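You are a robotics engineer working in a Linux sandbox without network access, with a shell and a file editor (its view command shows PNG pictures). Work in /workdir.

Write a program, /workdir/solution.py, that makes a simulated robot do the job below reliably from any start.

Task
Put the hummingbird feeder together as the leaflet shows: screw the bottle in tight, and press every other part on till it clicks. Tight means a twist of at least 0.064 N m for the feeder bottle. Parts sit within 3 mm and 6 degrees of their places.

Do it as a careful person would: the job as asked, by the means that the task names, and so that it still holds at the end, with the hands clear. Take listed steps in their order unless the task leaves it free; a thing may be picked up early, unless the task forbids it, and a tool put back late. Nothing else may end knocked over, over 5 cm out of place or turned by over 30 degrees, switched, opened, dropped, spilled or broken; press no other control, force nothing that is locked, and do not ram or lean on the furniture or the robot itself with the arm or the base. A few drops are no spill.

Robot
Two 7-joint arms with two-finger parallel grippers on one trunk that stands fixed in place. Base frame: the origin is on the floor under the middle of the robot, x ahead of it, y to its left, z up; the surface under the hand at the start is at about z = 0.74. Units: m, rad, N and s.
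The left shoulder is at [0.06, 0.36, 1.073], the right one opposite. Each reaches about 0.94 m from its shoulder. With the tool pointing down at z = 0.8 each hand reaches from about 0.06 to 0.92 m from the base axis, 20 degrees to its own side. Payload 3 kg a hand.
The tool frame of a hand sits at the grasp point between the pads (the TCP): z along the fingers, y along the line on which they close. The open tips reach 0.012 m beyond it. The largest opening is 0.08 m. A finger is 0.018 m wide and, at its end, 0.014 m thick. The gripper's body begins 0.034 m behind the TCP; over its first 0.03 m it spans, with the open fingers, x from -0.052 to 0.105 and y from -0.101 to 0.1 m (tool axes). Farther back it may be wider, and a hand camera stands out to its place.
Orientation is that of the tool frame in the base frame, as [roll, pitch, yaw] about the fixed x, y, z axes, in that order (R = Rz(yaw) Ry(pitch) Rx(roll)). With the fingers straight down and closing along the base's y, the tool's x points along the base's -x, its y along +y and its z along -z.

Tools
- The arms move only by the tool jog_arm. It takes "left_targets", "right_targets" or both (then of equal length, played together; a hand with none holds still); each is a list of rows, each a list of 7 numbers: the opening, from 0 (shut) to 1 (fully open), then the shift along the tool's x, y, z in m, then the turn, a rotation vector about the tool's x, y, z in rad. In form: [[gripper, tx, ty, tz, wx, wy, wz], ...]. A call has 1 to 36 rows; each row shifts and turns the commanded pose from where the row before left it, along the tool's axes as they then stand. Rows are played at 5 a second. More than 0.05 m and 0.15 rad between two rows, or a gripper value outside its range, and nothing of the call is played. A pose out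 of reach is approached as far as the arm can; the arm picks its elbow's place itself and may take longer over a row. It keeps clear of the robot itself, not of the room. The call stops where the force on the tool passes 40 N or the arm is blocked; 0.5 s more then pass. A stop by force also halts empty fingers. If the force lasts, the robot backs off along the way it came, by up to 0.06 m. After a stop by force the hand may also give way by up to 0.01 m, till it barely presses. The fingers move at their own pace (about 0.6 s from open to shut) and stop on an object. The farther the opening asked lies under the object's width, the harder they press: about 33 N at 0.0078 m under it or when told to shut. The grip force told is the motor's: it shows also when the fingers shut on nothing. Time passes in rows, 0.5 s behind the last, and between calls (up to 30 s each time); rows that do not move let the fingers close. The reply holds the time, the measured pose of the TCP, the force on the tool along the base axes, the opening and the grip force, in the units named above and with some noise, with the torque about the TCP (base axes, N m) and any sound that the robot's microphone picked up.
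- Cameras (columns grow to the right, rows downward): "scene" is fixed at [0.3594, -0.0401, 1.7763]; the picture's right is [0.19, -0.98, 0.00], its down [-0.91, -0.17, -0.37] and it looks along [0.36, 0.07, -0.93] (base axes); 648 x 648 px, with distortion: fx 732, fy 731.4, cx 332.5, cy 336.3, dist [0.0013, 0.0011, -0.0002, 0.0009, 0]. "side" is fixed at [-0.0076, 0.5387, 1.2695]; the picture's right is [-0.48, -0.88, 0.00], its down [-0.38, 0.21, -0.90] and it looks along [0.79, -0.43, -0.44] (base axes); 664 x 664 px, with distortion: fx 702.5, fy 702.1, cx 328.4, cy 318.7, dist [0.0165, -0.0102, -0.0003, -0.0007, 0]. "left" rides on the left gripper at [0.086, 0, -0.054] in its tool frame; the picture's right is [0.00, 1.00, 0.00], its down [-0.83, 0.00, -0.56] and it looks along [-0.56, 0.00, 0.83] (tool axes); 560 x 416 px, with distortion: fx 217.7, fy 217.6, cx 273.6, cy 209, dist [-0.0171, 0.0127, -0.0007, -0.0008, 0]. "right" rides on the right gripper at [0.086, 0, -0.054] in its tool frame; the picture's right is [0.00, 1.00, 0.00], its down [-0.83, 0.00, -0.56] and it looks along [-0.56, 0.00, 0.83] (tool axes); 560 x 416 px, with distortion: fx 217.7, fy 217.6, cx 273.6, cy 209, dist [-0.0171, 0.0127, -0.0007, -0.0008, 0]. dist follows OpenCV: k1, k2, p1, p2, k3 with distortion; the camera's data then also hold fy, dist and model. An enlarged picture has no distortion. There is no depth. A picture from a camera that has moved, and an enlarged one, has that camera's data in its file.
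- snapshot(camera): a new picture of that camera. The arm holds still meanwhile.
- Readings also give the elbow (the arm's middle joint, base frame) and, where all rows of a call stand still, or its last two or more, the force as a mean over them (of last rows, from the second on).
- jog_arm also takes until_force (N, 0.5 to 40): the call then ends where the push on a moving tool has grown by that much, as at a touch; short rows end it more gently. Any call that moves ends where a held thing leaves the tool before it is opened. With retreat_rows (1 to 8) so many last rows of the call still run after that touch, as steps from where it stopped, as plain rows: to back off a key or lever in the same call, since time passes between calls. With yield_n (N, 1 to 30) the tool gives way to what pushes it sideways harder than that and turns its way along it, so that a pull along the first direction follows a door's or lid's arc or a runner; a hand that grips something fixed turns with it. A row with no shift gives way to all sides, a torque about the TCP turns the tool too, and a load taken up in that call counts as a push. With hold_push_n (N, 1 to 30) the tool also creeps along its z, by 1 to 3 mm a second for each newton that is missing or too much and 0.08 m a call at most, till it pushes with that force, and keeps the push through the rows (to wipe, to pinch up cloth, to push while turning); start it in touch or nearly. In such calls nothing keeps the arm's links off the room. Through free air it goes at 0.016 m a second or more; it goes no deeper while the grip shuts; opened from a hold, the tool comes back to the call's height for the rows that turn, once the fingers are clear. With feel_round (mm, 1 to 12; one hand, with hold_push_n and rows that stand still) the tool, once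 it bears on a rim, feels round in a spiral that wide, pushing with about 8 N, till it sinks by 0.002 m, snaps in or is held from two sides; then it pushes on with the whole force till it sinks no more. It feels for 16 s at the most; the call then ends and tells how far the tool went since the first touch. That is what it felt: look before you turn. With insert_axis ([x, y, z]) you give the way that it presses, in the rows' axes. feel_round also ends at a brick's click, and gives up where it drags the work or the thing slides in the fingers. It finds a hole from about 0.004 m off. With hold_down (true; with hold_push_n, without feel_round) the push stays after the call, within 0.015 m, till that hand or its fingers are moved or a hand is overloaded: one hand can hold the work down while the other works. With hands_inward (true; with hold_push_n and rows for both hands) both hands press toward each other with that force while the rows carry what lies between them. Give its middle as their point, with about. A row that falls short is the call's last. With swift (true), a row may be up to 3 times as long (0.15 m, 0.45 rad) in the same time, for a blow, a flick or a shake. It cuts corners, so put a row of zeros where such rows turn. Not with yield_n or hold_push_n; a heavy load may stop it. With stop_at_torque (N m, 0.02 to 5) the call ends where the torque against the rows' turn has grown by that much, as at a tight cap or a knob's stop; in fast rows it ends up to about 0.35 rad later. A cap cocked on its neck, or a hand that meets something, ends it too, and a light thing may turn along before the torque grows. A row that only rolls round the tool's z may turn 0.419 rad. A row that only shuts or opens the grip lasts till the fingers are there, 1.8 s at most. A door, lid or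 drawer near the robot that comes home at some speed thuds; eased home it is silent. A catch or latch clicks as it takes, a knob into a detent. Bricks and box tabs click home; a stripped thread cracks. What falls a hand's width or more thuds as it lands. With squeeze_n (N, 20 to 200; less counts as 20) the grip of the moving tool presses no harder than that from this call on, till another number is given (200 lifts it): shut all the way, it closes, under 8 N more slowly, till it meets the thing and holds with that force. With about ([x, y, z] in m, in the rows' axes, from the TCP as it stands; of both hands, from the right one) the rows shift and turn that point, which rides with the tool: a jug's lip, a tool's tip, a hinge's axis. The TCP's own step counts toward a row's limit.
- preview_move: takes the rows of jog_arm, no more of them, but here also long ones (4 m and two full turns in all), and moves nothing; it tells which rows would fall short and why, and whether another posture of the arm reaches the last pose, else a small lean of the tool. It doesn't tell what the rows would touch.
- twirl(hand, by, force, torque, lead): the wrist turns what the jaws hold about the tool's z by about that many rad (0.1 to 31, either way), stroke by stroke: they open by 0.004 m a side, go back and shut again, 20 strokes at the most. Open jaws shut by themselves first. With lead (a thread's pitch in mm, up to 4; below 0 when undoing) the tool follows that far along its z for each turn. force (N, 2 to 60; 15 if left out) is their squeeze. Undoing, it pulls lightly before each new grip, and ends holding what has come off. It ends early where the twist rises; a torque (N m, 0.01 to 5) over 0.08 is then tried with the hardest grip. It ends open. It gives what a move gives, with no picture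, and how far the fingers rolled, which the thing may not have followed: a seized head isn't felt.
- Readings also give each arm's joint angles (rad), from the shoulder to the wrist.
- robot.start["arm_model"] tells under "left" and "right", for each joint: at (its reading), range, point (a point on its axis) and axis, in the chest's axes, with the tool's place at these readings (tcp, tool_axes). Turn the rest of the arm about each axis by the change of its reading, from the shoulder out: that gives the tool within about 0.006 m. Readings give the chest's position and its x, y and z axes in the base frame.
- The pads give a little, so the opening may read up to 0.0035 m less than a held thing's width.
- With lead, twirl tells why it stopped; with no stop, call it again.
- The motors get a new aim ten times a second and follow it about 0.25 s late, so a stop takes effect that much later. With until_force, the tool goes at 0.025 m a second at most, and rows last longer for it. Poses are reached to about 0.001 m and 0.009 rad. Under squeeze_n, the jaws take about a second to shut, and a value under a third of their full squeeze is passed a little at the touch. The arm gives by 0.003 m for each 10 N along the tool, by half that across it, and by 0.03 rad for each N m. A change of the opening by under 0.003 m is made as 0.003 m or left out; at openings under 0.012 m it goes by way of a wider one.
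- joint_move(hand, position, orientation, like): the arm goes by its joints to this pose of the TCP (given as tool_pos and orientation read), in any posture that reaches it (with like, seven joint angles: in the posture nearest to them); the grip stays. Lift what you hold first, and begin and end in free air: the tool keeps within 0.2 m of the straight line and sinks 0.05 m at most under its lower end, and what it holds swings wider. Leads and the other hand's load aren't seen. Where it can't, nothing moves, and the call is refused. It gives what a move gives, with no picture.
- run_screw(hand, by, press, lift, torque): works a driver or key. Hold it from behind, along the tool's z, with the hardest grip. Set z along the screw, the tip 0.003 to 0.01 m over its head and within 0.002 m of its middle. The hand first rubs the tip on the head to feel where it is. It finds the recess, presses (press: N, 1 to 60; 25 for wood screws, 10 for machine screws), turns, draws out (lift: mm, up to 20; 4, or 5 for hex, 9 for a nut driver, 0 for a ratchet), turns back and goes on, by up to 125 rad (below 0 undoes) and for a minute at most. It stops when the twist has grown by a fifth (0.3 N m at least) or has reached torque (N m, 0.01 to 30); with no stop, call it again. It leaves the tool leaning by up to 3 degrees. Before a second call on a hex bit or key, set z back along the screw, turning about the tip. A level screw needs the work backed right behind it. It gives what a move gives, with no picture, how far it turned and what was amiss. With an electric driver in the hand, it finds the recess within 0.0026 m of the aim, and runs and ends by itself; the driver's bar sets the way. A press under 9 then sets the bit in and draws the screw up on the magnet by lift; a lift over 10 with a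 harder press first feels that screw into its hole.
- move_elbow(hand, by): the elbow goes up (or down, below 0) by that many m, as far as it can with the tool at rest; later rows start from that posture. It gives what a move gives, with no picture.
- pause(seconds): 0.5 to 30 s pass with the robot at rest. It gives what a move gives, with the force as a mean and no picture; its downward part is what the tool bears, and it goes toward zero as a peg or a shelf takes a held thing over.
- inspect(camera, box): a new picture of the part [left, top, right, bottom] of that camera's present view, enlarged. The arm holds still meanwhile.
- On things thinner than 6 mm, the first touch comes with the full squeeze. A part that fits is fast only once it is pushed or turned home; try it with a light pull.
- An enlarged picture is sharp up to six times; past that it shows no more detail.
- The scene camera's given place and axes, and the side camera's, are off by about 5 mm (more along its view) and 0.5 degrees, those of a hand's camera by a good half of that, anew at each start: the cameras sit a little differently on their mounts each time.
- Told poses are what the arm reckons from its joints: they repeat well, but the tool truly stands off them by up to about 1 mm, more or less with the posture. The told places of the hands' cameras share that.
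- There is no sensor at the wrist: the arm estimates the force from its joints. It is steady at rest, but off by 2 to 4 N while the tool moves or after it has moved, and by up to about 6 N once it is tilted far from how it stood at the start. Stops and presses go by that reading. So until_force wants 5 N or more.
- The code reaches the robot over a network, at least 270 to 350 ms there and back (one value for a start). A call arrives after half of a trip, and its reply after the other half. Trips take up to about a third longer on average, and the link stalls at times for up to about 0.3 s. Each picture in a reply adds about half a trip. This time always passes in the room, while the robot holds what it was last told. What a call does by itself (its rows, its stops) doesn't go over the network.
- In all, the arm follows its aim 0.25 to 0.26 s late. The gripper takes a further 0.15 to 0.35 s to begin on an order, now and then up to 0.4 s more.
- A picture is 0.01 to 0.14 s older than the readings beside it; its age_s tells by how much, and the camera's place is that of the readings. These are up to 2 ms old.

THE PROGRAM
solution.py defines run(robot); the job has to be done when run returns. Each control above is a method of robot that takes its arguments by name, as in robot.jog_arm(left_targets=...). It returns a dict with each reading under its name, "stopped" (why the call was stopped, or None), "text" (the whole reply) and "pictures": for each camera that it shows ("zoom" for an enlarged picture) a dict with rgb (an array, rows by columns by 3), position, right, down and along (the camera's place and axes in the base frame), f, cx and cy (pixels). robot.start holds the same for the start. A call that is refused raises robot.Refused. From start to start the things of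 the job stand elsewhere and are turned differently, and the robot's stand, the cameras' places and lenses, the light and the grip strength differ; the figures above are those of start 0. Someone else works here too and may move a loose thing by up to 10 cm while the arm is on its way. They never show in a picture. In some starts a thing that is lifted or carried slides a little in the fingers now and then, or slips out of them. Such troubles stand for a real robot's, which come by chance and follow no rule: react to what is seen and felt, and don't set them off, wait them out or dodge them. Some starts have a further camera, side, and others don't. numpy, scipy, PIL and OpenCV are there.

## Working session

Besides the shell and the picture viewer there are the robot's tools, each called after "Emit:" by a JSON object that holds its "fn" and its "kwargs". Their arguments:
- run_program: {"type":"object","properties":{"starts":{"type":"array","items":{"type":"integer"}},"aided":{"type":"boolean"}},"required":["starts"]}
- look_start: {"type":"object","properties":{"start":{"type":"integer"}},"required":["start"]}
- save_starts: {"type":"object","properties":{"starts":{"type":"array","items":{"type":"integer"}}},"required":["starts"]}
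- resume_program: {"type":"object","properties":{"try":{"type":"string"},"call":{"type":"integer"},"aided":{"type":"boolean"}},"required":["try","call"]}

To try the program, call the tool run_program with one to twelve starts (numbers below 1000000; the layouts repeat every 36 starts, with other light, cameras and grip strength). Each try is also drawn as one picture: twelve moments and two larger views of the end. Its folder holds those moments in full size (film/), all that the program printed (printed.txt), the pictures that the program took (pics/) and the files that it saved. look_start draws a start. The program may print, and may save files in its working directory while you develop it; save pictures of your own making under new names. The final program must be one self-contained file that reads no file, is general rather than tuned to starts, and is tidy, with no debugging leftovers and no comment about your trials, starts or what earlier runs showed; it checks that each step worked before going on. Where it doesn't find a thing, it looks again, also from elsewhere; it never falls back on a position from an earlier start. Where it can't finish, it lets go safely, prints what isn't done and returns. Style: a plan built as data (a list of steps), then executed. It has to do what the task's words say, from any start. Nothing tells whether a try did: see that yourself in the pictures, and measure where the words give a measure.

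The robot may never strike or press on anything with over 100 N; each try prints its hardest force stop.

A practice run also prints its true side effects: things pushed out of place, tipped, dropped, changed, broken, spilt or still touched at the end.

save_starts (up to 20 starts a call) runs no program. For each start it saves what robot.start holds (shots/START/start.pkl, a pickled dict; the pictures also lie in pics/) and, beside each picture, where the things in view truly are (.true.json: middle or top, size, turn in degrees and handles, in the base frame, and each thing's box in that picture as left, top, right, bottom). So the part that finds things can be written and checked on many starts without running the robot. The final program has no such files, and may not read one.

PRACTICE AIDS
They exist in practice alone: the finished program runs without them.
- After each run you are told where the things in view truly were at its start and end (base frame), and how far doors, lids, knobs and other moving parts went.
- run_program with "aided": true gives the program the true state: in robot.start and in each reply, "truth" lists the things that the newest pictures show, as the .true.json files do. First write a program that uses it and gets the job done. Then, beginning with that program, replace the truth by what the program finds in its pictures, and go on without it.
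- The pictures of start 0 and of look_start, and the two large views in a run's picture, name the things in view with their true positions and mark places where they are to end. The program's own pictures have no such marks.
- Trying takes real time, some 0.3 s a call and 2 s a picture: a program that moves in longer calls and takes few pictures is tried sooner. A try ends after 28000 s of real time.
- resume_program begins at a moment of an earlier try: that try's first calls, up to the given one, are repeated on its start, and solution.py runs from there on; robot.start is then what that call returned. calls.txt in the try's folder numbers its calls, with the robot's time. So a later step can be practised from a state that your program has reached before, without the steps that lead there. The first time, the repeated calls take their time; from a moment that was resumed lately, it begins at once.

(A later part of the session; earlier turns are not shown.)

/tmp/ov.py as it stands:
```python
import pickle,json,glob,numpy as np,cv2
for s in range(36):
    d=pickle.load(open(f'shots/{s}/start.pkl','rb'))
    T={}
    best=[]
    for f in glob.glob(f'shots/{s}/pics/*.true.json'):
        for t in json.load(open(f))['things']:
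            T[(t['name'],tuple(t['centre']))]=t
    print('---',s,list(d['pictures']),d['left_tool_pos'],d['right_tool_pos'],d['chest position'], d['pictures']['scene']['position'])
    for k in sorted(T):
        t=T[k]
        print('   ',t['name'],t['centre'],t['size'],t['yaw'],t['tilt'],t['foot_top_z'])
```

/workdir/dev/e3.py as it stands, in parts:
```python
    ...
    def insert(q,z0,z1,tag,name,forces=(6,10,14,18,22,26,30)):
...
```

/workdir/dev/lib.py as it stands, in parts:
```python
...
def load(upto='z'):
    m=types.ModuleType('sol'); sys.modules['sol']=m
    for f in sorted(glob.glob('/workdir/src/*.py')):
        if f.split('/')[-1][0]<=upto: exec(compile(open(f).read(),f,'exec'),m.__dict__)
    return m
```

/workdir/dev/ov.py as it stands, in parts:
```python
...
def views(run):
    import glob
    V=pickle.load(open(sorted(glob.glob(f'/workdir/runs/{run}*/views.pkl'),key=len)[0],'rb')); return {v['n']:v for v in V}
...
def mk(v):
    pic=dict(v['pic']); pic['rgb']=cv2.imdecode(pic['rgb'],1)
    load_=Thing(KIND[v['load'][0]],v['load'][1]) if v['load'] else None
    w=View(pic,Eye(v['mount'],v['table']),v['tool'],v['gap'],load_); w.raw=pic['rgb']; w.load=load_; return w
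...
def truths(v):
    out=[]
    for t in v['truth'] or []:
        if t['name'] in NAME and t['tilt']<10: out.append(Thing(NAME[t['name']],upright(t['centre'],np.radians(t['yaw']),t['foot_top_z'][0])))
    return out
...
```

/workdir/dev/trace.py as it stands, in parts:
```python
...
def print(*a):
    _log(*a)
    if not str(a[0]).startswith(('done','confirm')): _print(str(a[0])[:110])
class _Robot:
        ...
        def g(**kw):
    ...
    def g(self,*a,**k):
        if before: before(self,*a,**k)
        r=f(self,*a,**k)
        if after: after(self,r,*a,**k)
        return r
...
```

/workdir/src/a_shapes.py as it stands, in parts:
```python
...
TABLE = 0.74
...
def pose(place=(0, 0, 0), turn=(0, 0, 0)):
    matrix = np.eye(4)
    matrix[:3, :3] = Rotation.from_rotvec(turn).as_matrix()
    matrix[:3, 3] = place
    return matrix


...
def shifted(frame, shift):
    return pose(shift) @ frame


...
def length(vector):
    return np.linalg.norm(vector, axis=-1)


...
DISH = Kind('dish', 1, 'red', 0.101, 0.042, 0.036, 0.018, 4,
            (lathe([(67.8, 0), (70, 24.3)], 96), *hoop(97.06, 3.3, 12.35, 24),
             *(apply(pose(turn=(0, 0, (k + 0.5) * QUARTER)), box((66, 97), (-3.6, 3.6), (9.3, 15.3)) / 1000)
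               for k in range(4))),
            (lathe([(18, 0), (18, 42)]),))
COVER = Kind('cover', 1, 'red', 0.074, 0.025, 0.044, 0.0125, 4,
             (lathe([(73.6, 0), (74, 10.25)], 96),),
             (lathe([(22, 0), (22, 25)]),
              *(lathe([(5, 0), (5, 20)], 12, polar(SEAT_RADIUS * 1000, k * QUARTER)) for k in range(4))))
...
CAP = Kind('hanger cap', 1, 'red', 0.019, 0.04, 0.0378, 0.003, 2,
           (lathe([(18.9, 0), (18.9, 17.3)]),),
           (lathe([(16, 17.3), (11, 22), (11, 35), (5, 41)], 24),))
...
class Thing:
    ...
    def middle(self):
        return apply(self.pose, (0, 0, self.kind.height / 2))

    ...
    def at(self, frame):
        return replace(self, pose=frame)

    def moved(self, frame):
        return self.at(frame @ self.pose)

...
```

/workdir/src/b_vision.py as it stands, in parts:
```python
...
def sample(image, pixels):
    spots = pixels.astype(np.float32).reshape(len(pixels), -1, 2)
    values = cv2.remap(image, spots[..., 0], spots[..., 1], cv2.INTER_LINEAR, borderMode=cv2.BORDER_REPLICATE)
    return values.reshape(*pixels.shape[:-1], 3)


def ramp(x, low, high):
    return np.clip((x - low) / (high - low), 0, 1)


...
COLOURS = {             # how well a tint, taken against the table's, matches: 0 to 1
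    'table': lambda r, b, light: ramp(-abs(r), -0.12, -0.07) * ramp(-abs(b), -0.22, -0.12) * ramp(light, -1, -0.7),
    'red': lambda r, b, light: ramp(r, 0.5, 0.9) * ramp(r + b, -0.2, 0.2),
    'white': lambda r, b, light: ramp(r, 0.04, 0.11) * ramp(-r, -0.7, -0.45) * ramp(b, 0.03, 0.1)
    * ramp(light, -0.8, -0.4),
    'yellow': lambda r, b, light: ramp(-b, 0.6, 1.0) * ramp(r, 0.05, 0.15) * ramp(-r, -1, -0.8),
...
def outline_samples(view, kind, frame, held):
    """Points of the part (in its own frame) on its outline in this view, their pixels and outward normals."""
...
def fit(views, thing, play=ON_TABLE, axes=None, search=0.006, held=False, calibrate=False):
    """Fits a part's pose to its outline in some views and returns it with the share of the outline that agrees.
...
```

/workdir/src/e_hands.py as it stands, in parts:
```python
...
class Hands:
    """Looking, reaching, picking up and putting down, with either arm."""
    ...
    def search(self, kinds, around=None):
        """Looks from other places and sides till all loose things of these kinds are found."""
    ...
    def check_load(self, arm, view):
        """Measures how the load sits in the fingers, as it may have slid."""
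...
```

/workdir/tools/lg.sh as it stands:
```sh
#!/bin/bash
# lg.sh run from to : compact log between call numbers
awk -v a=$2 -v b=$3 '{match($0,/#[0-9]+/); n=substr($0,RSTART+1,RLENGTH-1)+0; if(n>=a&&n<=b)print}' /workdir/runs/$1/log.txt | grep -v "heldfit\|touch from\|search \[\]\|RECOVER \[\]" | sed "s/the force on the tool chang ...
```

View /tmp/ov.png

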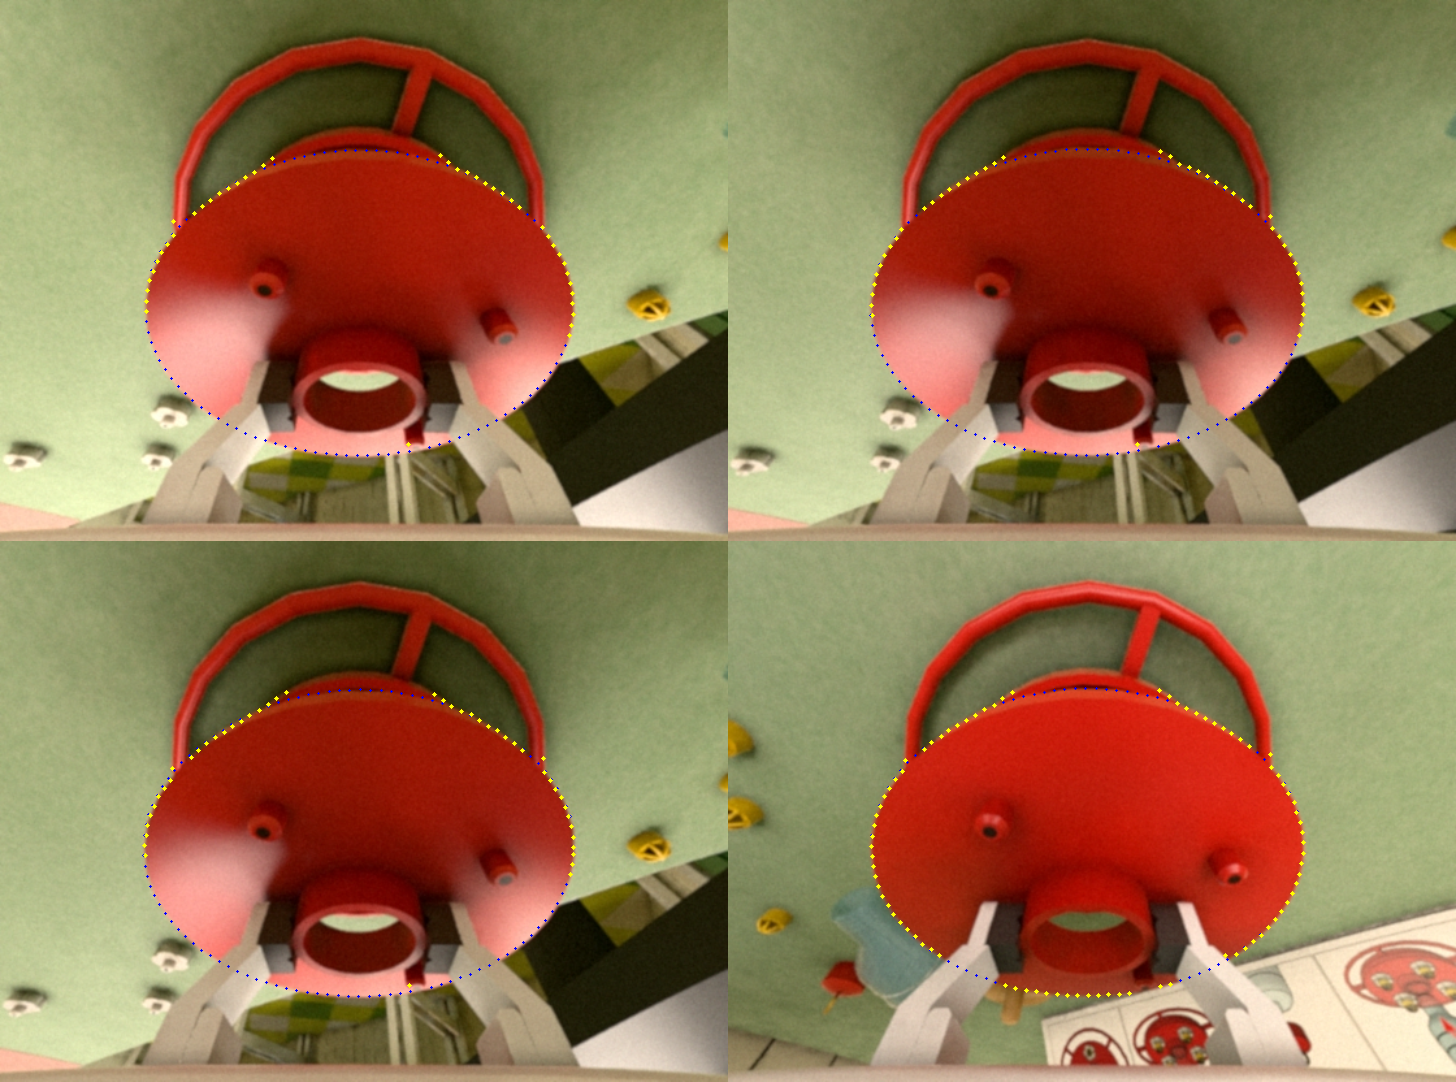

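```bash
cd /workdir && for r in runs/0{21,22,23,25,27,28,29,30,31,33,34}_*; do [ -f $r/log.txt ] || continue; if grep -q "bottle slipped\|INJECT.*bottle" $r/log.txt; then echo "== $r"; grep -B3 -A14 "bottle slipped\|INJECT.*bottle" $r/log.txt | grep "left the tool\|slipped\|tracked\|INJECT\|saw bottle\|holds\|joint_move" | cut -c1-170 | head -12; fi; done
```

```text
== runs/021_start10
[614s #350]   saw bottle [ 0.7051 -0.5234] yaw 19.6 0.93 err=[-0.9 -1.4] z=[0.74, 0.796] tilt=90
[625s #355]    jog right {} [0.7174, -0.5195, 0.8077] f [-1.5, 0.5, 0.4] tz -0.08 gap 0.0116 the held thing left the tool; the commanded p 
[625s #355] setback (press bee guard 4 on): the bottle slipped out of the fingers
[636s #363]   saw bottle [ 0.7297 -0.5129] yaw 17.7 0.93 err=[-1.3 -0.9] z=[0.735, 0.8] tilt=90
[646s #368]   holds 0.0544 at [-63.4972  -0.1361   4.3472] lean 0 spin -0.26
== runs/021_start7
[656s #383]   saw bottle [ 0.7745 -0.1288] yaw 165.0 0.94 err=[ 0.5 -0.8] z=[0.754, 0.907] tilt=0
[666s #388]    jog right {} [0.7753, -0.129, 0.9174] f [1.4, -0.4, 1.1] tz -0.01 gap 0.0146 the held thing left the tool; the commanded p 
[666s #388] setback (set the bottle into the dish): the bottle slipped out of the fingers
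[676s #396]   saw bottle [ 0.7749 -0.1281] yaw -0.0 0.74 err=[ 0.9 -0.1] z=[0.754, 0.907] tilt=0
[686s #401]   holds 0.0558 at [ -0.5021   0.2748 127.098 ] lean 0 spin -0.84
== runs/021_start9
[617s #391]   saw bottle [ 0.3397 -0.5294] yaw -120.0 0.9 err=[0.7 0.6] z=[0.735, 0.8] tilt=90
[627s #396]   holds 0.0543 at [109.4664   0.0093  44.4491] lean 20 spin 0.68
[631s #399]    jog right {} [0.4001, -0.5309, 0.9256] f [1.7, 1.0, -0.6] tz -0.03 gap 0.0364 the held thing left the tool; the commanded p ['heard: thud']
[631s #399] setback (stand the bottle on the draining peg): the bottle slipped out of the fingers
[660s #422]   saw bottle [ 0.4519 -0.6178] yaw -115.7 0.91 err=[0.9 1.2] z=[0.734, 0.802] tilt=90
[669s #427]   holds 0.0546 at [109.3501   0.0003  43.8388] lean 20 spin 0.83
== runs/022_start9
[108s #60]   saw bottle [ 0.4255 -0.5181] yaw 107.7 0.94 err=[ 0.5 -0.1] z=[0.732, 0.804] tilt=90
[118s #65]   holds 0.0551 at [108.8138  -0.0468  45.0611] lean 20 spin -1.57
[120s #66]    jog right {} [0.4465, -0.5658, 0.8673] f [1.6, 1.1, 0.2] tz 0.05 gap 0.0 the held thing left the tool; the commanded p 
[120s #66] setback (stand): the bottle slipped out of the fingers
[135s #77]   saw bottle [ 0.4246 -0.5305] yaw 109.2 0.95 err=[ 0.6 -0.5] z=[0.731, 0.806] tilt=90
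[145s #82]   holds 0.0549 at [109.5926  -0.3222  43.8572] lean 20 spin -1.52
== runs/023_start16
[448s #246]   saw bottle [ 0.5645 -0.3235] yaw 142.8 0.93 err=[-0.5 -0.5] z=[0.74, 0.796] tilt=90
[458s #251]    jog right {} [0.5762, -0.3321, 0.8081] f [0.4, 0.8, 1.2] tz 0.03 gap 0.0 the held thing left the tool; the commanded p 
[458s #251] setback (press bee guard 4 on): the bottle slipped out of the fingers
[473s #261]   saw bottle [ 0.5797 -0.335 ] yaw 139.8 0.94 err=[ 0.7 -1. ] z=[0.735, 0.8] tilt=90
[483s #266]   holds 0.0545 at [90.0336 -0.0161  3.8198] lean 0 spin -1.52
[507s #279]    jog right {} [0.571, -0.3697, 0.7887] f [1.2, 0.8, 0.4] tz 0.13 gap 0.0 the held thing left the tool; the commanded p 
[507s #279] setback (press bee guard 4 on): the bee guard slipped out of the fingers
== runs/029_start27
[308s #156]   saw bottle [ 0.7724 -0.1789] yaw -120.0 0.77 err=[0.4 0.1] z=[0.754, 0.907] tilt=0
[318s #161]   holds 0.0554 at [ -0.2075  -0.2748 126.8996] lean 0 spin 1.32
[322s #163]   INJECT far bottle
[362s #185]   tracked bottle RESTS 0.96 err=[0.6 0.3] z=[0.728, 0.809] tilt=90
[391s #191]   saw bottle [ 0.6853 -0.1532] yaw 101.8 0.93 err=[0.3 0.8] z=[0.728, 0.809] tilt=90
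[401s #196]   holds 0.0549 at [109.3104   0.247   43.7827] lean 20 spin -2.41
== runs/029_start28
[367s #188]   saw bottle [ 0.744 -0.229] yaw -120.0 0.81 err=[-0.  1.] z=[0.754, 0.907] tilt=0
[377s #193]   holds 0.0558 at [ -1.272    0.1218 127.4951] lean 0 spin 1.38
[381s #195]   INJECT near bottle
[674s #335]   tracked bottle RESTS 0.0 err=[370. 311.] z=[-0.002, 0.058] tilt=90
== runs/029_start29
[369s #184]   saw bottle [ 0.7711 -0.0806] yaw -110.0 0.93 err=[ 0.1 -0.6] z=[0.754, 0.907] tilt=0
[379s #189]   holds 0.055 at [ -0.5813  -0.1218 127.2991] lean 0 spin 1.46
[382s #191]   INJECT seat bottle
== runs/029_start30
[355s #187]   saw bottle [ 0.8123 -0.1234] yaw -120.0 0.78 err=[0.3 0.6] z=[0.754, 0.907] tilt=0
[366s #192]   holds 0.055 at [-15.8762  -0.5005 127.4109] lean 7 spin 1.79
[369s #194]   INJECT seat bottle
== runs/033_start37
[429s #196]   saw bottle [ 0.7706 -0.1768] yaw -120.0 0.83 err=[-1.4 -0.8] z=[0.754, 0.907] tilt=0
[439s #201]    jog right {} [0.7707, -0.1769, 0.9159] f [0.5, 3.3, 0.9] tz -0.09 gap 0.025 the held thing left the tool; the commanded p 
[439s #201] setback (set the bottle into the dish): the bottle slipped out of the fingers
[466s #215]   tracked bottle RESTS 0.86 err=[ 0.4 -0.8] z=[0.754, 0.907] tilt=0
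[490s #220]   saw bottle [ 0.7704 -0.1764] yaw 112.9 0.85 err=[-0.6 -0.4] z=[0.754, 0.907] tilt=0
[501s #225]   holds 0.0557 at [ -0.3665   0.1218 127.3996] lean 0 spin 1.31
[503s #227]    jog right {} [0.7227, -0.0888, 0.928] f [0.6, 2.2, 1.5] tz -0.18 gap 0.0013 the held thing left the tool; the commanded p 
[503s #227] setback (set the bottle into the dish): the bottle slipped out of the fingers
[619s #280]   tracked bottle RESTS 0.84 err=[0.9 0.7] z=[0.728, 0.808] tilt=90
[640s #283]   saw bottle [ 0.9053 -0.0103] yaw -97.4 0.82 err=[2.3 0.7] z=[0.728, 0.808] tilt=90
[646s #287]   saw bottle [ 0.905  -0.0102] yaw -97.5 0.82 err=[2.  0.8] z=[0.728, 0.808] tilt=90
[652s #291]   saw bottle [ 0.905 -0.01 ] yaw -97.4 0.82 err=[2. 1.] z=[0.728, 0.808] tilt=90
== runs/034_start43
[644s #337]   saw bottle [ 0.6238 -0.3015] yaw -153.7 1.0 err=[ 0.8 -0.5] z=[0.74, 0.796] tilt=90
[654s #342]   holds 0.0552 at [109.3581   0.2463  44.0904] lean 20 spin -0.45
[656s #343]    jog right {} [0.6568, -0.2734, 0.883] f [2.2, 0.4, 1.3] tz -0.34 gap 0.0001 the held thing left the tool; the commanded p 
[656s #343] setback (stand the bottle on the draining peg): the bottle slipped out of the fingers
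[680s #357]   tracked bottle RESTS 0.95 err=[ 1.2 -0.9] z=[0.739, 0.797] tilt=90
[705s #363]   saw bottle [ 0.5902 -0.3204] yaw -150.7 0.98 err=[ 1.2 -1.4] z=[0.739, 0.797] tilt=90
[715s #368]   holds 0.0549 at [110.2031   0.2658  44.9313] lean 20 spin -0.38
== runs/034_start44
[481s #268]   saw bottle [ 0.5962 -0.2186] yaw -133.8 0.96 err=[ 0.2 -0.6] z=[0.74, 0.796] tilt=90
[491s #273]   holds 0.0551 at [109.6422  -0.0616  43.8857] lean 20 spin -0.27
[495s #274]    jog right {} [0.6223, -0.2089, 0.9914] f [-1.3, 0.5, -0.9] tz 0.03 gap 0.0 the held thing left the tool; the commanded p ['heard: thud, thud']
[495s #274] setback (stand the bottle on the draining peg): the bottle slipped out of the fingers
[764s #408]   tracked bottle RESTS 0.0 err=[ 193.2 -229. ] z=[-0.011, 0.067] tilt=90
```

```bash
cd /workdir && cat src/d_stray.py; cat dev/inject.py; cat dev/e14.py | head -40
```

```text
# ---------------------------------------------------------------- finding a part that lies anyhow

def colours_of(kind):
    return (kind.colour, *{CAP: ['yellow'], BOTTLE: ['white']}.get(kind, ()))


def coloured(view, colour):
    """The pixels of a colour, in shade and in glare too."""
    r, b, light = np.moveaxis(view.tints, -1, 0)
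    match = COLOURS[colour](r, b, light) > 0.5
    if colour == 'yellow':      # in the shade of red things, the table looks dark yellow
        match &= light > -1.1
    if colour == 'white':       # in the shade it takes on the table's green; in glare it is only bluer than the table
        blue = view.rgb[..., 2]
        bluer = (blue > cv2.medianBlur(blue.astype(np.uint8), 121) + 9.0) & (blue > 0.92 * view.rgb[..., 1])
        match = np.where(view.rgb[..., 1] > 246, bluer, match | (r > 0.055) & (r < 0.35) & (b > -0.15))
    return cv2.medianBlur(match.astype(np.uint8), 5 if colour == 'white' else 1)


def evidence(view, kind, known):
    """For each pixel: 1 for a colour of the part that no known thing accounts for, below 0 where the part is not."""
    parts = [Thing(t.kind, t.pose) for t in known] + [part.moved(t.pose) for t in known for part in t.fitted]
    hidden = view.covers(piece for part in parts for piece in part.pieces())
    against = np.where(view.rgb.min(-1) > 245, 0, np.where(hidden, -0.3, -1))
    maps = []
    for colour in colours_of(kind)[:1 + (kind is CAP)]:
        alike = view.covers(piece for part in parts if colour in colours_of(part.kind) for piece in part.pieces())
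        maps.append(np.where(coloured(view, colour), 1 - cv2.dilate(alike, np.ones((5, 5))), against))
    if kind is BOTTLE:      # in front of red things it looks grey
        red, other = (view.covers(piece for part in parts if (part.kind.colour == 'red') == is_red
                                  for piece in part.pieces()) for is_red in (True, False))
        greyed = cv2.erode(red, np.ones((3, 3))) & ~cv2.dilate(other, np.ones((5, 5))) & (view.tints[..., 0] < 0.35)
        maps.append(np.where(greyed, 1, -1))
    return (np.max(maps, 0) * view.clear).astype(np.float32)


def near_dots(view):
    """For each pixel: 1 on a dark dot, such as the hole in a peg of the cover, and less farther from one."""
    light = view.tints[..., 2]
    around = [cv2.erode(light, cv2.circle(np.zeros((11, 11), np.uint8), (5, 5), radius, 1)) for radius in (3, 4, 5)]
    dots = (np.max(around, 0) - light > 0.3) & view.clear
    return 1 / (1 + cv2.distanceTransform(np.uint8(~dots), cv2.DIST_L2, 3) / 8)


SOCKET = np.array([[polar(radius, k * np.pi / 6, 0.0005) for k in range(12)] for radius in (0.0078, 0.0035)])


def socket_shows(view, frame):
    """Above 0 if a small part's foot faces the camera and its socket shows dark there, below 0 if it does not show."""
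    sight = frame[:3, 3] - view.origin
    rim, hollow = sample(view.tints, view.project(apply(frame, SOCKET)))[..., 2]
    contrast = np.clip(rim - hollow, -0.1, 0.6)
    return ramp(frame[:3, 2] @ sight / length(sight), 0.1, 0.4) * (contrast.mean() - contrast.std() - 0.1)


class Traces:
    """What some views of a place show of a part that is not accounted for."""

    def __init__(self, views, kind, known):
        self.views, self.kind = views, kind
        self.maps = [evidence(view, kind, known) for view in views]
        self.dots = [near_dots(view) for view in views]
        self.ground = np.maximum(relief(known), TABLE)

    def spot(self, region):
        """The middle of the largest patch of space, close over a region of the table, that the evidence speaks for."""
        heights = TABLE + np.arange(0.004, 0.2, 0.005)
        ceiling = cv2.dilate(self.ground, disc(0.02)) + min(2 * self.kind.radius + 0.005, 0.06)
        inside = region[::2, ::2] & (heights[:, None, None] < ceiling[::2, ::2])
        level, row, column = np.nonzero(inside)
        points = np.c_[GRID[2 * row, 2 * column], heights[level]]
        votes = np.zeros(inside.shape)
        for view, image in zip(self.views, self.maps):
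            pixels = view.project(points)
            votes[inside] += view.shows(pixels) * ndimage.map_coordinates(cv2.blur(image, (3, 3)), pixels.T[::-1], order=1)
        labels = ndimage.label(votes > 0.8)[0][inside]
        weights = np.maximum(votes[inside] - 0.5, 0) ** 3 * (labels > 0)
        weights *= labels == np.argmax(np.bincount(labels, weights, 1))
        return weights @ points[:, :2] / weights.sum() if weights.sum() > 8 else None

    def support(self, frame):
        """How well the evidence bears out the part in this pose, and nothing more of its colour round it: up to 1."""
        kind, shares = self.kind, []
        pieces = kind.outline + kind.filling
        points, breaks = apply(frame, np.vstack(pieces)), np.cumsum([len(piece) for piece in pieces])[:-1]
        pegs = apply(frame, [polar(SEAT_RADIUS, k * QUARTER, PEG_HOLES) for k in range(4)])
        for view, image, dots in zip(self.views, self.maps, self.dots):
            pixels = view.project(points)
            scale = view.focal[0] / length(points.mean(0) - view.origin)
            ends = (pixels.min(0) - 0.008 * scale, pixels.max(0) + 0.008 * scale)
            low, high = (np.clip(end, 0, view.size - 1).astype(int) for end in ends)
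            patch = image[low[1]:high[1] + 1, low[0]:high[0] + 1]
            drawn = np.zeros(patch.shape, np.uint8)
            for index, piece in list(enumerate(np.split(pixels - low, breaks)))[::-1]:
                fill_hull(drawn, piece, 1 + (index < len(kind.outline)))
            gain = patch[drawn == 2].sum() + np.maximum(patch[drawn == 1], -0.15 if kind is CAP else -1).sum()
            gain -= np.maximum(patch[drawn == 0], 0).sum()
            shares.append(gain / scale ** 2 / (np.pi * kind.radius * max(kind.radius, 0.6 * kind.height)))
            if kind is COVER:
                shares[-1] = shares[-1] / 2 + ndimage.map_coordinates(dots, view.project(pegs).T[::-1], order=1).mean()
            if kind in (FLOWER, GUARD):
                shares[-1] += socket_shows(view, frame)
        return np.mean(shares)

    def pose(self, xy, likely_axis):
        """The pose about here that the evidence bears out best, and its support.

        Outlines hardly tell a part's top from its foot, so poses are preferred in which it rests on the ground
        without toppling, and with its axis as is likely.
        """
        kind = self.kind
        hull = np.vstack([piece * (k, k, 1) for piece in kind.outline for k in (0.3, 0.5, 0.75)]
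                         + [*kind.outline, *kind.filling])
        ground = cv2.erode(self.ground, disc(CELL))

        def dropped(x, y, sunk, foot, tilt, spin):
            frame = tipped(kind, (*(xy + (x, y)), 0), foot, tilt, spin)
            points = apply(frame, hull)
            return shifted(frame, (np.maximum(ground[cells(points)] - sunk, TABLE) - points[:, 2]).max() * UP)

        def misfit(x):
            frames = [dropped(*x[:4], x[4] + sway, x[5]) for sway in (0, -0.2, 0.2)]
            heights = [apply(frame, 0.4 * kind.height * UP)[2] for frame in frames]
            topples = np.clip((heights[0] - min(heights)) / 0.001, 0, 1) * (kind is not COVER)
            return 0.15 * topples + 8 * x[2] - 0.04 * frames[0][:3, 2] @ likely_axis - self.support(frames[0])

        play = 0.012 + 0.07 * (kind in (COVER, BOTTLE))
        spin = (0, 1.3 * kind.period * (kind in (COVER, FLOWER)))
        tilts = [(0, 0.6)] if kind is COVER else [(0, 1.9), (1.9, np.pi)]
        found = [differential_evolution(misfit, [(-play, play), (-play, play), (0, 0.016), feet, tilt, spin],
                                        popsize=12 if kind is COVER else 8, maxiter=60, polish=False, seed=0)
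                 for tilt in tilts for feet in ((0, 2.3), (2.1, 4.4), (4.2, 6.5))]
        frame = dropped(*min(found, key=lambda result: result.fun).x)
        return frame, self.support(frame)


# ---- injected drops (development only)
import random as _rnd
def _inject(plan):
    """plan: kind name -> list of modes, used up one per carry"""
    f=Job.bring_over
    def g(self,arm,seat,*a):
        todo=plan.get(seat.kind.name) or []
        mode=todo.pop(0) if todo else None
        if not mode: return f(self,arm,seat,*a)
        rng=np.random.default_rng(int(abs(self.find(DISH)[0].xy[1])*1e6)+_S['n'])
        if mode=='tip':
            t=hand_pose(at_height(arm.tool,arm.tool[2,3]+0.01)[:3,3],hand_yaw(arm.tool),polar(-0.8,hand_yaw(arm.tool))[:2])
            if not arm.reaches(t): t=at_height(arm.tool,0.9)
            arm.move(t)
        else:
            dish=self.find(DISH)[0]; tools,risk=self.holds(arm,seat.poses(dish)); c=self.easiest(arm,tools,risk+(a[0](tools) if a else 0))
            off=polar({'seat':0.001,'near':rng.uniform(0.006,0.025),'far':rng.uniform(0.03,0.08)}[mode],rng.uniform(0,6.28))
            self.travel(arm,shifted(tools[c],off+(seat.entry+0.03)*UP))
        _log('  INJECT',mode,seat.kind.name); l=arm.load; arm.load=None; arm.set_fingers(arm.gap+0.02); arm.jog(rest=3)
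        raise Setback(f'injected drop of the {seat.kind.name} ({mode})',l.moved(arm.tool))
    Job.bring_over=g
_plans=[{'bottle':['far'],'hanger cap':['far','seat']},{'bottle':['seat'],'hanger cap':['tip','near']},{'bottle':['near'],'hanger cap':['near','tip']}]
_mp=make_plan
def make_plan():
    p=_mp(); return p[:4]+p[7:8]+p[11:]
_r1=run
def run(robot):
    _inject(_plans[int(abs(robot.start['pictures']['scene']['f'])*10)%3]); _r1(robot)
```

```bash
cd /workdir && n=$(grep "did not click" runs/031_start33/log.txt | sed 's/.*#\([0-9]*\)\].*/\1/'); tools/lg.sh 031_start33 $((n-22)) $((n+45)) 170; echo ======; n=$(grep "no way to grip" runs/034_start43/log.txt | sed 's/.*#\([0-9]*\)\].*/\1/'); tools/lg.sh 034_start43 $((n-12)) $((n+45)) 170
```

```text
#213] jog right {uf: 6} [0.5904, 0.0419, 0.7995] f [-0.3, -0.4, 1.8] tz 0.15 gap 0.0165 
#213] touched at [ 0.1 -0.2 1.9]
#214] jog right {hp: 10} [0.591, 0.042, 0.7988] f [-1.0, -2.0, 9.8] tz 0.21 gap 0.0165 
#215] jog right {hp: 18} [0.5916, 0.0423, 0.796] f [0.6, -4.1, 17.3] tz 0.13 gap 0.0165 
#216] jog right {hp: 25} [0.5917, 0.0423, 0.7959] f [-1.2, -5.7, 26.2] tz 0.14 gap 0.0165 
#217] jog right {hp: 30} [0.5919, 0.0424, 0.7922] f [0.4, -4.9, 28.5] tz 0.13 gap 0.0165 
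#218] jog right {uf: 37} [0.5934, 0.0426, 0.7916] f [-0.4, -1.3, 5.1] tz -0.03 gap 0.0165 the force on the tool passed its limit at 41 
#225] saw dish [0.6336 0.0378] yaw -5.0 0.96 err=[-0.4 -0.2] z=[0.74, 0.782] tilt=0
#228] jog right {uf: 6} [0.5834, 0.0429, 0.8102] f [-0.5, 0.6, 1.3] tz 0.17 gap 0.0 
#228] touched at [-0.1 0.8 3.2]
#229] jog right {hp: 10} [0.5834, 0.0428, 0.81] f [-2.8, 1.4, 8.5] tz 0.13 gap 0.0 
#230] jog right {hp: 18} [0.5841, 0.0432, 0.8101] f [-4.9, 0.0, 17.8] tz 0.1 gap 0.0 
#231] jog right {hp: 25} [0.585, 0.0433, 0.8097] f [-5.4, -1.3, 24.6] tz 0.07 gap 0.0 
#232] jog right {hp: 30} [0.5853, 0.0434, 0.8096] f [-6.3, -2.2, 29.9] tz 0.04 gap 0.0 
#233] jog right {uf: 37} [0.5893, 0.0443, 0.8095] f [-0.7, 0.3, 2.7] tz 0.11 gap 0.0101 the force on the tool passed its limit at 43 
#235] setback (press bee guard 3 on): the bee guard did not click onto its seat
#253] stray? bee guard [0.5835 0.0421] 0.86
#253] pose support 0.70
#253] tracked bee guard z 0.791 tilt 9 0.0 err=[-0.9 -0.8] z=[0.777, 0.802] tilt=26
#258] holds 0.0162 at [-1.3137 -0.0028 17.1276] lean 0 spin -0.48
#261] jog left {uf: 6} [0.5796, 0.2298, 0.7593] f [-2.4, -2.7, -0.2] tz -0.05 gap 0.0162 
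#261] touched at [-0.4 -0.2 2.2]
#263] put bee guard [0.58 0.2313]
#277] stray? bee guard [0.58 0.2313] 0.82
#277] pose support 0.59
#277] tracked bee guard RESTS 0.98 err=[-0.4 -1.2] z=[0.74, 0.756] tilt=0
#277] pick left bee guard [0.5776 0.2268]
======
#250] in hand: shift [ 0. -0.3 -0.2] turn [ 0. -0.1 0. ] err=[-0.2 -0.3] z=[0.816, 0.832] tilt=0
#250] saw dish [ 0.6453 -0.0028] yaw -6.1 0.94 err=[-0.7 0.2] z=[0.74, 0.782] tilt=0
#253] jog left {uf: 6} [0.6516, 0.0462, 0.7925] f [-0.3, 0.9, 0.0] tz 0.07 gap 0.0169 ['heard: snap']
#253] touched at [ 0.3 -0.3 0.2]
#256] done: press bee guard 2 on
#256] pick right bee guard [ 0.5925 -0.2675]
#260] saw bee guard [ 0.5973 -0.2643] yaw 1.2 1.0 err=[ 1.3 -0.3] z=[0.74, 0.756] tilt=0
#260] setback (press bee guard 3 on): no way to grip the bee guard
#261] pick right bee guard [ 0.5973 -0.2643]
#264] saw bee guard [ 0.5967 -0.2648] yaw -1.0 0.68 err=[ 0.7 -0.8] z=[0.74, 0.756] tilt=0
#268] setback (press bee guard 3 on): the fingers did not close on the bee guard
#270] pick right bee guard [ 0.5967 -0.2648]
#273] setback (press bee guard 3 on): the bee guard is not as it was
#290] stray? bee guard [ 0.5967 -0.2648] 0.82
#290] pose support -0.74
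#290] tracked bee guard RESTS 0.0 err=[-5. -1.5] z=[0.74, 0.756] tilt=0
#290] pick right bee guard [ 0.64 -0.1825]
#296] saw bee guard [ 0.6458 -0.1826] yaw -3.5 1.0 err=[ 0.8 -1.6] z=[0.74, 0.756] tilt=0
#301] holds 0.0169 at [ 0.3053 0.0379 13.8973] lean 0 spin -2.13
#304] in hand: shift [0.1 0.2 0.2] turn [-0. -0.2 0. ] err=[ 1.1 -0.9] z=[0.815, 0.832] tilt=0
#304] saw dish [ 0.646 -0.0033] yaw -6.4 0.93 err=[ 0. -0.3] z=[0.74, 0.782] tilt=0
```

```bash
cd /workdir && tools/lg.sh 031_start33 196 214 190; for r in runs/03[014]*; do grep -h "hold_push_n': 30\|until_force': 37" $r/log.txt | wc -l; done | tr '\n' ' '; echo; grep -h "until_force': 37" runs/03[014]*/log.txt | cut -c1-220
```

```text
#197] done: press bee guard 2 on
#197] pick right bee guard [ 0.7975 -0.2475]
#202] saw bee guard [ 0.8021 -0.245 ] yaw -19.0 0.86 err=[ 0.1 -1. ] z=[0.74, 0.756] tilt=0
#207] holds 0.0165 at [ 0.3113 -0.0296 14.9001] lean 0 spin 1.94
#210] in hand: shift [-4.4 0.4 4.8] turn [-0. 7.5 0. ] err=[-5.6 -0. ] z=[0.817, 0.834] tilt=0
#210] saw dish [0.6338 0.0375] yaw -4.9 0.91 err=[-0.2 -0.5] z=[0.74, 0.782] tilt=0
#213] jog right {uf: 6} [0.5904, 0.0419, 0.7995] f [-0.3, -0.4, 1.8] tz 0.15 gap 0.0165 
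#213] touched at [ 0.1 -0.2 1.9]
#214] jog right {hp: 10} [0.591, 0.042, 0.7988] f [-1.0, -2.0, 9.8] tz 0.21 gap 0.0165 
0 1 0 1 0 0 2 1 2 0 4 1 0 0 0 1 1 0 0 0 1 1 2 1 0 1 
[442s #236]    jog right {'until_force': 37} [0.5826, 0.0679, 0.7925] f [-2.3, -1.0, 6.9] tz 0.15 gap 0.017 the force on the tool passed its limit at 41  
[405s #216]    jog right {'until_force': 37} [0.6319, 0.1183, 0.7922] f [-0.8, -1.5, 5.5] tz 0.16 gap 0.0166 the force on the tool passed its limit at 40  
[396s #218]    jog right {'until_force': 37} [0.5934, 0.0426, 0.7916] f [-0.4, -1.3, 5.1] tz -0.03 gap 0.0165 the force on the tool passed its limit at 41  
[426s #233]    jog right {'until_force': 37} [0.5893, 0.0443, 0.8095] f [-0.7, 0.3, 2.7] tz 0.11 gap 0.0101 the force on the tool passed its limit at 43  
[409s #214]    jog right {'until_force': 37} [0.5941, -0.4562, 0.7798] f [-0.9, -1.6, 4.3] tz 0.07 gap 0.0307 the force on the tool passed its limit at 40  
```

```bash
cd /workdir && cat dev/t_held.py | head -30; cat dev/lib.py; python3 - <<'E'
import sys; sys.path.insert(0,'dev')
from ov import *
np.set_printoptions(precision=1,suppress=True)
v=views('031_start33')[210]; w=mk(v)
class A: pass
a=A(); a.load=w.load; p0=a.load.pose.copy(); Hands.check_load(None,a,w); print((a.load.pose-p0)[:3,3]*1e3)
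E
grep -h "in hand" runs/034*/log.txt | awk '{print}' | python3 -c "
import sys,re,numpy as np
R=[]
for l in sys.stdin:
    m=re.search(r'shift \[(.*?)\] turn \[(.*?)\] err=\[(.*?)\].*tilt=(\S+)',l)
    if m: 
        s,t,e=[np.array(x.split(),float) for x in m.groups()[:3]]; R.append(np.linalg.norm(e))
        if np.linalg.norm(e)>2 or np.linalg.norm(s)>2.5 or float(m[4])>2: print(l.strip()[:170])
print(len(R),np.percentile(R,[50,90,99]))"
```

```text
import sys,glob; sys.path.insert(0,'/workdir/dev')
from ov import *
np.set_printoptions(precision=1,suppress=True,linewidth=200)
# gather the in-hand views with truth into one file
out=[]
for f in sorted(glob.glob('/workdir/runs/0*/views.pkl')):
    run=f.split('/')[3]
    if run<sys.argv[1]: continue
    for v in pickle.load(open(f,'rb')):
        if v['load'] and v['truth'] and v['pic']['rgb'] is not None:
            kind=KIND[v['load'][0]]; m=Thing(kind,v['tool']@v['load'][1]).middle
            c=[t for t in v['truth'] if NAME.get(t['name']) is kind and length(m-t['centre'])<0.03]
            if c: v['true']=min(c,key=lambda t:length(m-t['centre'])); v['run']=run; v['truth']=None; out.append(v)
pickle.dump(out,open('/workdir/dev/held.pkl','wb')); print(len(out))
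import glob,sys,types
def load(upto='z'):
    m=types.ModuleType('sol'); sys.modules['sol']=m
    for f in sorted(glob.glob('/workdir/src/*.py')):
        if f.split('/')[-1][0]<=upto: exec(compile(open(f).read(),f,'exec'),m.__dict__)
    return m
[0.  0.6 1.3]
[127s #66]   in hand: shift [-0.3  0.2  0.1] turn [ 0.1 -0.4 -0.7] err=[ 2.  -0.5] z=[0.807, 0.826] tilt=0
[158s #84]   in hand: shift [-0.3 -0.   0.5] turn [-0.  -0.6  1. ] err=[2.1 0.4] z=[0.807, 0.825] tilt=0
[555s #293]   in hand: shift [-3.6 -0.6 12.2] turn [ 0.2 -5.9 -0.5] err=[-0.3  1.5] z=[0.801, 0.959] tilt=4
[818s #414]   in hand: shift [ 4.8 -0.9  5.1] turn [ 0.2 -1.2 -0.5] err=[1.1 0.8] z=[0.797, 0.95] tilt=0
117 [0.72111026 1.41064695 2.0505021 ]
```

```bash
cd /workdir && python3 - <<'E'
import sys; sys.path.insert(0,'dev')
from ov import *
np.set_printoptions(precision=2,suppress=True,linewidth=200)
v=views('034_start45')[42]; w=mk(v); t=w.load.moved(w.tool)
p,px,nn=outline_samples(w,t.kind,t.pose,True)
for q,n in list(zip(px,nn))[::4]:
    a=sample(w.tints,np.array([[q-3*n,q+3*n]]))[0]; print(q.round(), a[0],a[1], sample(w.rgb,np.array([[q-3*n]]))[0,0].round())
E
python3 dev/t_held.py 030
```

```text
[440. 242.] [ 1.14  0.04 -0.47] [0.05 0.01 0.12] [187.  58.  43.]
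[432. 272.] [0.61 0.17 0.03] [0.04 0.04 0.21] [242. 134. 119.]
[413. 298.] [0.28 0.2  0.27] [ 0.42 -0.28 -1.39] [255. 200. 182.]
[389. 319.] [0.44 0.26 0.47] [ 0.27 -0.68 -0.39] [253. 173. 157.]
[360. 334.] [0.15 0.19 0.39] [0.16 0.19 0.41] [196. 181. 152.]
[330. 344.] [0.34 0.25 0.45] [ 0.27 -0.39 -0.52] [255. 189. 173.]
[291. 350.] [0.31 0.21 0.27] [ 0.2  -0.31 -0.42] [254. 191. 174.]
[259. 349.] [0.39 0.19 0.19] [ 0.18 -0.18 -0.45] [254. 173. 158.]
[227. 345.] [0.46 0.16 0.15] [ 0.13 -0.81 -0.32] [255. 161. 145.]
[196. 336.] [0.1  0.15 0.31] [0.1  0.16 0.34] [241. 223. 199.]
[168. 322.] [0.57 0.13 0.06] [0.11 0.04 0.15] [246. 139. 122.]
[142. 302.] [0.44 0.2  0.17] [ 0.05 -0.05 -0.26] [254. 165. 154.]
[123. 277.] [0.43 0.2  0.18] [0.03 0.01 0.17] [253. 169. 156.]
[112. 247.] [ 0.7   0.18 -0.1 ] [0.01 0.01 0.14] [221. 112.  99.]
[114. 216.] [ 1.13 -0.   -0.53] [0.02 0.   0.1 ] [179.  55.  38.]
[127. 187.] [ 1.25 -0.31 -0.66] [-0.01  0.01  0.04] [169.  45.  21.]
[149. 163.] [ 1.41 -0.52 -0.6 ] [ 0.14 -0.23 -0.85] [161.  35.  10.]
[175. 144.] [ 1.16 -0.32 -0.06] [ 0.1  -0.02 -0.06] [169.  49.  19.]
[203. 129.] [ 0.99 -0.28  0.13] [ 0.57 -0.3  -0.19] [177.  63.  24.]
[234. 120.] [ 1.07 -0.38  0.07] [ 1.87 -0.51 -0.27] [169.  55.  17.]
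[265. 116.] [ 1.09 -0.65 -0.3 ] [ 2.07 -0.07 -1.02] [164.  54.  14.]
[297. 116.] [ 1.15 -0.72 -0.39] [ 2.08 -0.27 -0.95] [165.  51.  12.]
[329. 122.] [ 1.12 -0.66 -0.35] [ 1.79 -0.7  -0.57] [169.  54.  15.]
[359. 133.] [ 1.1  -0.61 -0.3 ] [ 0.21 -0.36 -0.6 ] [166.  54.  15.]
[386. 150.] [ 1.53 -0.59 -0.48] [ 0.2  -0.29 -0.59] [167.  32.   7.]
[411. 170.] [ 1.54 -0.26 -0.58] [ 1.16  0.21 -0.27] [172.  33.  14.]
[430. 195.] [ 1.36 -0.11 -0.64] [ 0.02  0.01 -0.  ] [173.  41.  24.]
[440. 225.] [ 1.29 -0.08 -0.59] [0.02 0.01 0.09] [179.  46.  29.]
320
```

```bash
cd /workdir && cat > dev/t_glare.py <<'E'
import sys,glob; sys.path.insert(0,'/workdir/dev')
from ov import *
import solution_stub
E
cat > dev/t_glare.py <<'E'
import sys,glob; sys.path.insert(0,'/workdir/dev')
from ov import *
np.set_printoptions(precision=2,suppress=True,linewidth=200)
red0=COLOURS['red']
red1=lambda r,b,light: np.maximum(red0(r,b,light), ramp(r,0.22,0.36)*ramp(b,0.05,0.15))
class A: pass
H=pickle.load(open('/workdir/dev/held.pkl','rb')); res={}
for v in H:
    if v['load'][0] not in('cover','hanger cap'): continue
    row=[]
    for red in (red0,red1):
        COLOURS['red']=red; w=mk(v); g=w.load.moved(w.tool)
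        f,s=fit([w],g,(0.0005,0.0005,0.0012,0.005,0.008,0.1),w.tool[:3,:3],0.004,held=True)
        row+=[s,length(g.at(f).middle[:2]-v['true']['centre'][:2])*1e3]
    res.setdefault('held '+v['load'][0],[]).append(row)
    if abs(row[0]-row[2])>0.08 or abs(row[1]-row[3])>0.4: print(v['run'],v['n'],v['load'][0],np.array(row))
del H
for f in sorted(glob.glob('/workdir/runs/03[14]*/views.pkl')):
    V=pickle.load(open(f,'rb')); run=f.split('/')[3]
    for v in V[6::2]:
        if not v['truth']: continue
        T=truths(v); w=None
        for t in T:
            if t.kind in(DISH,COVER,CAP) and abs(t.pose[2,3]-TABLE)<0.002 and length(t.xy-v['tool'][:2,3])<0.07 and v['tool'][2,3]<0.95:
                w=w or mk(v); row=[]
                if t.kind is DISH: t.fitted=[p.moved(np.linalg.inv(t.pose)) for p in T if p is not t and length(p.xy-t.xy)<0.06 and 0.75<p.pose[2,3]<0.785]
                for red in (red0,red1):
                    COLOURS['red']=red; fr,s=fit([w],t.at(shifted(t.pose,(0.002,0.001,0))))
                    row+=[s,length(t.at(fr).xy-t.xy)*1e3]
                res.setdefault(t.kind.name,[]).append(row)
                if abs(row[0]-row[2])>0.08 or abs(row[1]-row[3])>0.4: print(run,v['n'],t.kind.name,np.array(row))
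for k,r in res.items():
    r=np.array(r); print(k,len(r),'mean',r.mean(0),'min',r.min(0)[::2],'p95',np.percentile(r,95,axis=0)[1::2])
E
time python3 dev/t_glare.py
```

```text
033_start37 134 cover [0.68 0.93 0.79 0.96]
034_start39 96 cover [0.57 0.96 0.71 0.83]
034_start45 42 cover [0.35 0.5  0.71 0.67]
034_start45 61 cover [0.36 0.93 0.74 0.9 ]
034_start45 78 cover [0.35 0.34 0.72 0.37]
031_start30 23 dish [0.88 1.06 0.97 1.13]
031_start30 38 cover [0.81 1.59 1.   1.53]
031_start34 268 dish [0.87 0.22 0.97 0.15]
031_start38 217 dish [0.87 0.5  0.97 0.48]
034_start39 327 dish [0.87 0.22 0.96 0.22]
034_start39 345 dish [0.88 0.3  0.96 0.29]
034_start40 238 dish [0.88 0.73 0.97 0.72]
034_start40 276 dish [0.8  0.76 0.92 0.67]
034_start41 225 dish [0.88 0.78 0.97 0.81]
034_start41 292 dish [0.82 1.23 0.91 1.18]
034_start41 351 dish [0.85 1.27 0.94 1.26]
034_start41 371 dish [0.85 1.46 0.95 1.44]
034_start42 227 dish [0.88 1.2  0.97 1.23]
034_start42 265 dish [0.86 1.24 0.95 1.23]
034_start42 329 dish [0.86 0.77 0.95 0.77]
034_start42 347 dish [0.84 1.05 0.94 1.05]
034_start42 372 hanger cap [0.81 0.99 0.94 0.88]
034_start44 207 dish [0.88 0.64 0.98 0.57]
034_start44 242 dish [0.81 0.81 0.9  0.82]
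034_start45 25 dish [0.87 0.82 0.95 0.92]
034_start45 135 dish [0.88 0.33 0.97 0.29]
034_start45 219 dish [0.89 0.33 0.98 0.38]
034_start45 296 dish [0.85 1.05 0.94 1.05]
034_start45 327 dish [0.85 1.07 0.95 1.06]
034_start46 216 dish [0.83 0.67 0.92 0.65]
034_start46 450 dish [0.86 1.   0.94 0.98]
034_start46 491 hanger cap [0.8  0.49 0.91 0.44]
034_start48 70 dish [0.89 0.77 0.99 0.77]
034_start48 146 dish [0.83 0.52 0.97 0.51]
034_start48 323 hanger cap [0.75 0.58 0.9  0.51]
held cover 33 mean [0.71 0.69 0.75 0.7 ] min [0.35 0.71] p95 [1.33 1.34]
held hanger cap 24 mean [0.81 0.66 0.8  0.66] min [0.67 0.67] p95 [1.09 1.1 ]
dish 357 mean [0.93 1.08 0.95 1.08] min [0.4  0.39] p95 [3.76 3.76]
cover 50 mean [0.99 2.33 1.   2.33] min [0.81 0.96] p95 [6.09 6.09]
hanger cap 12 mean [0.94 0.63 0.97 0.6 ] min [0.75 0.9 ] p95 [1.26 1.2 ]
real	1m7.677s
user	1m5.654s
sys	0m0.484s
```

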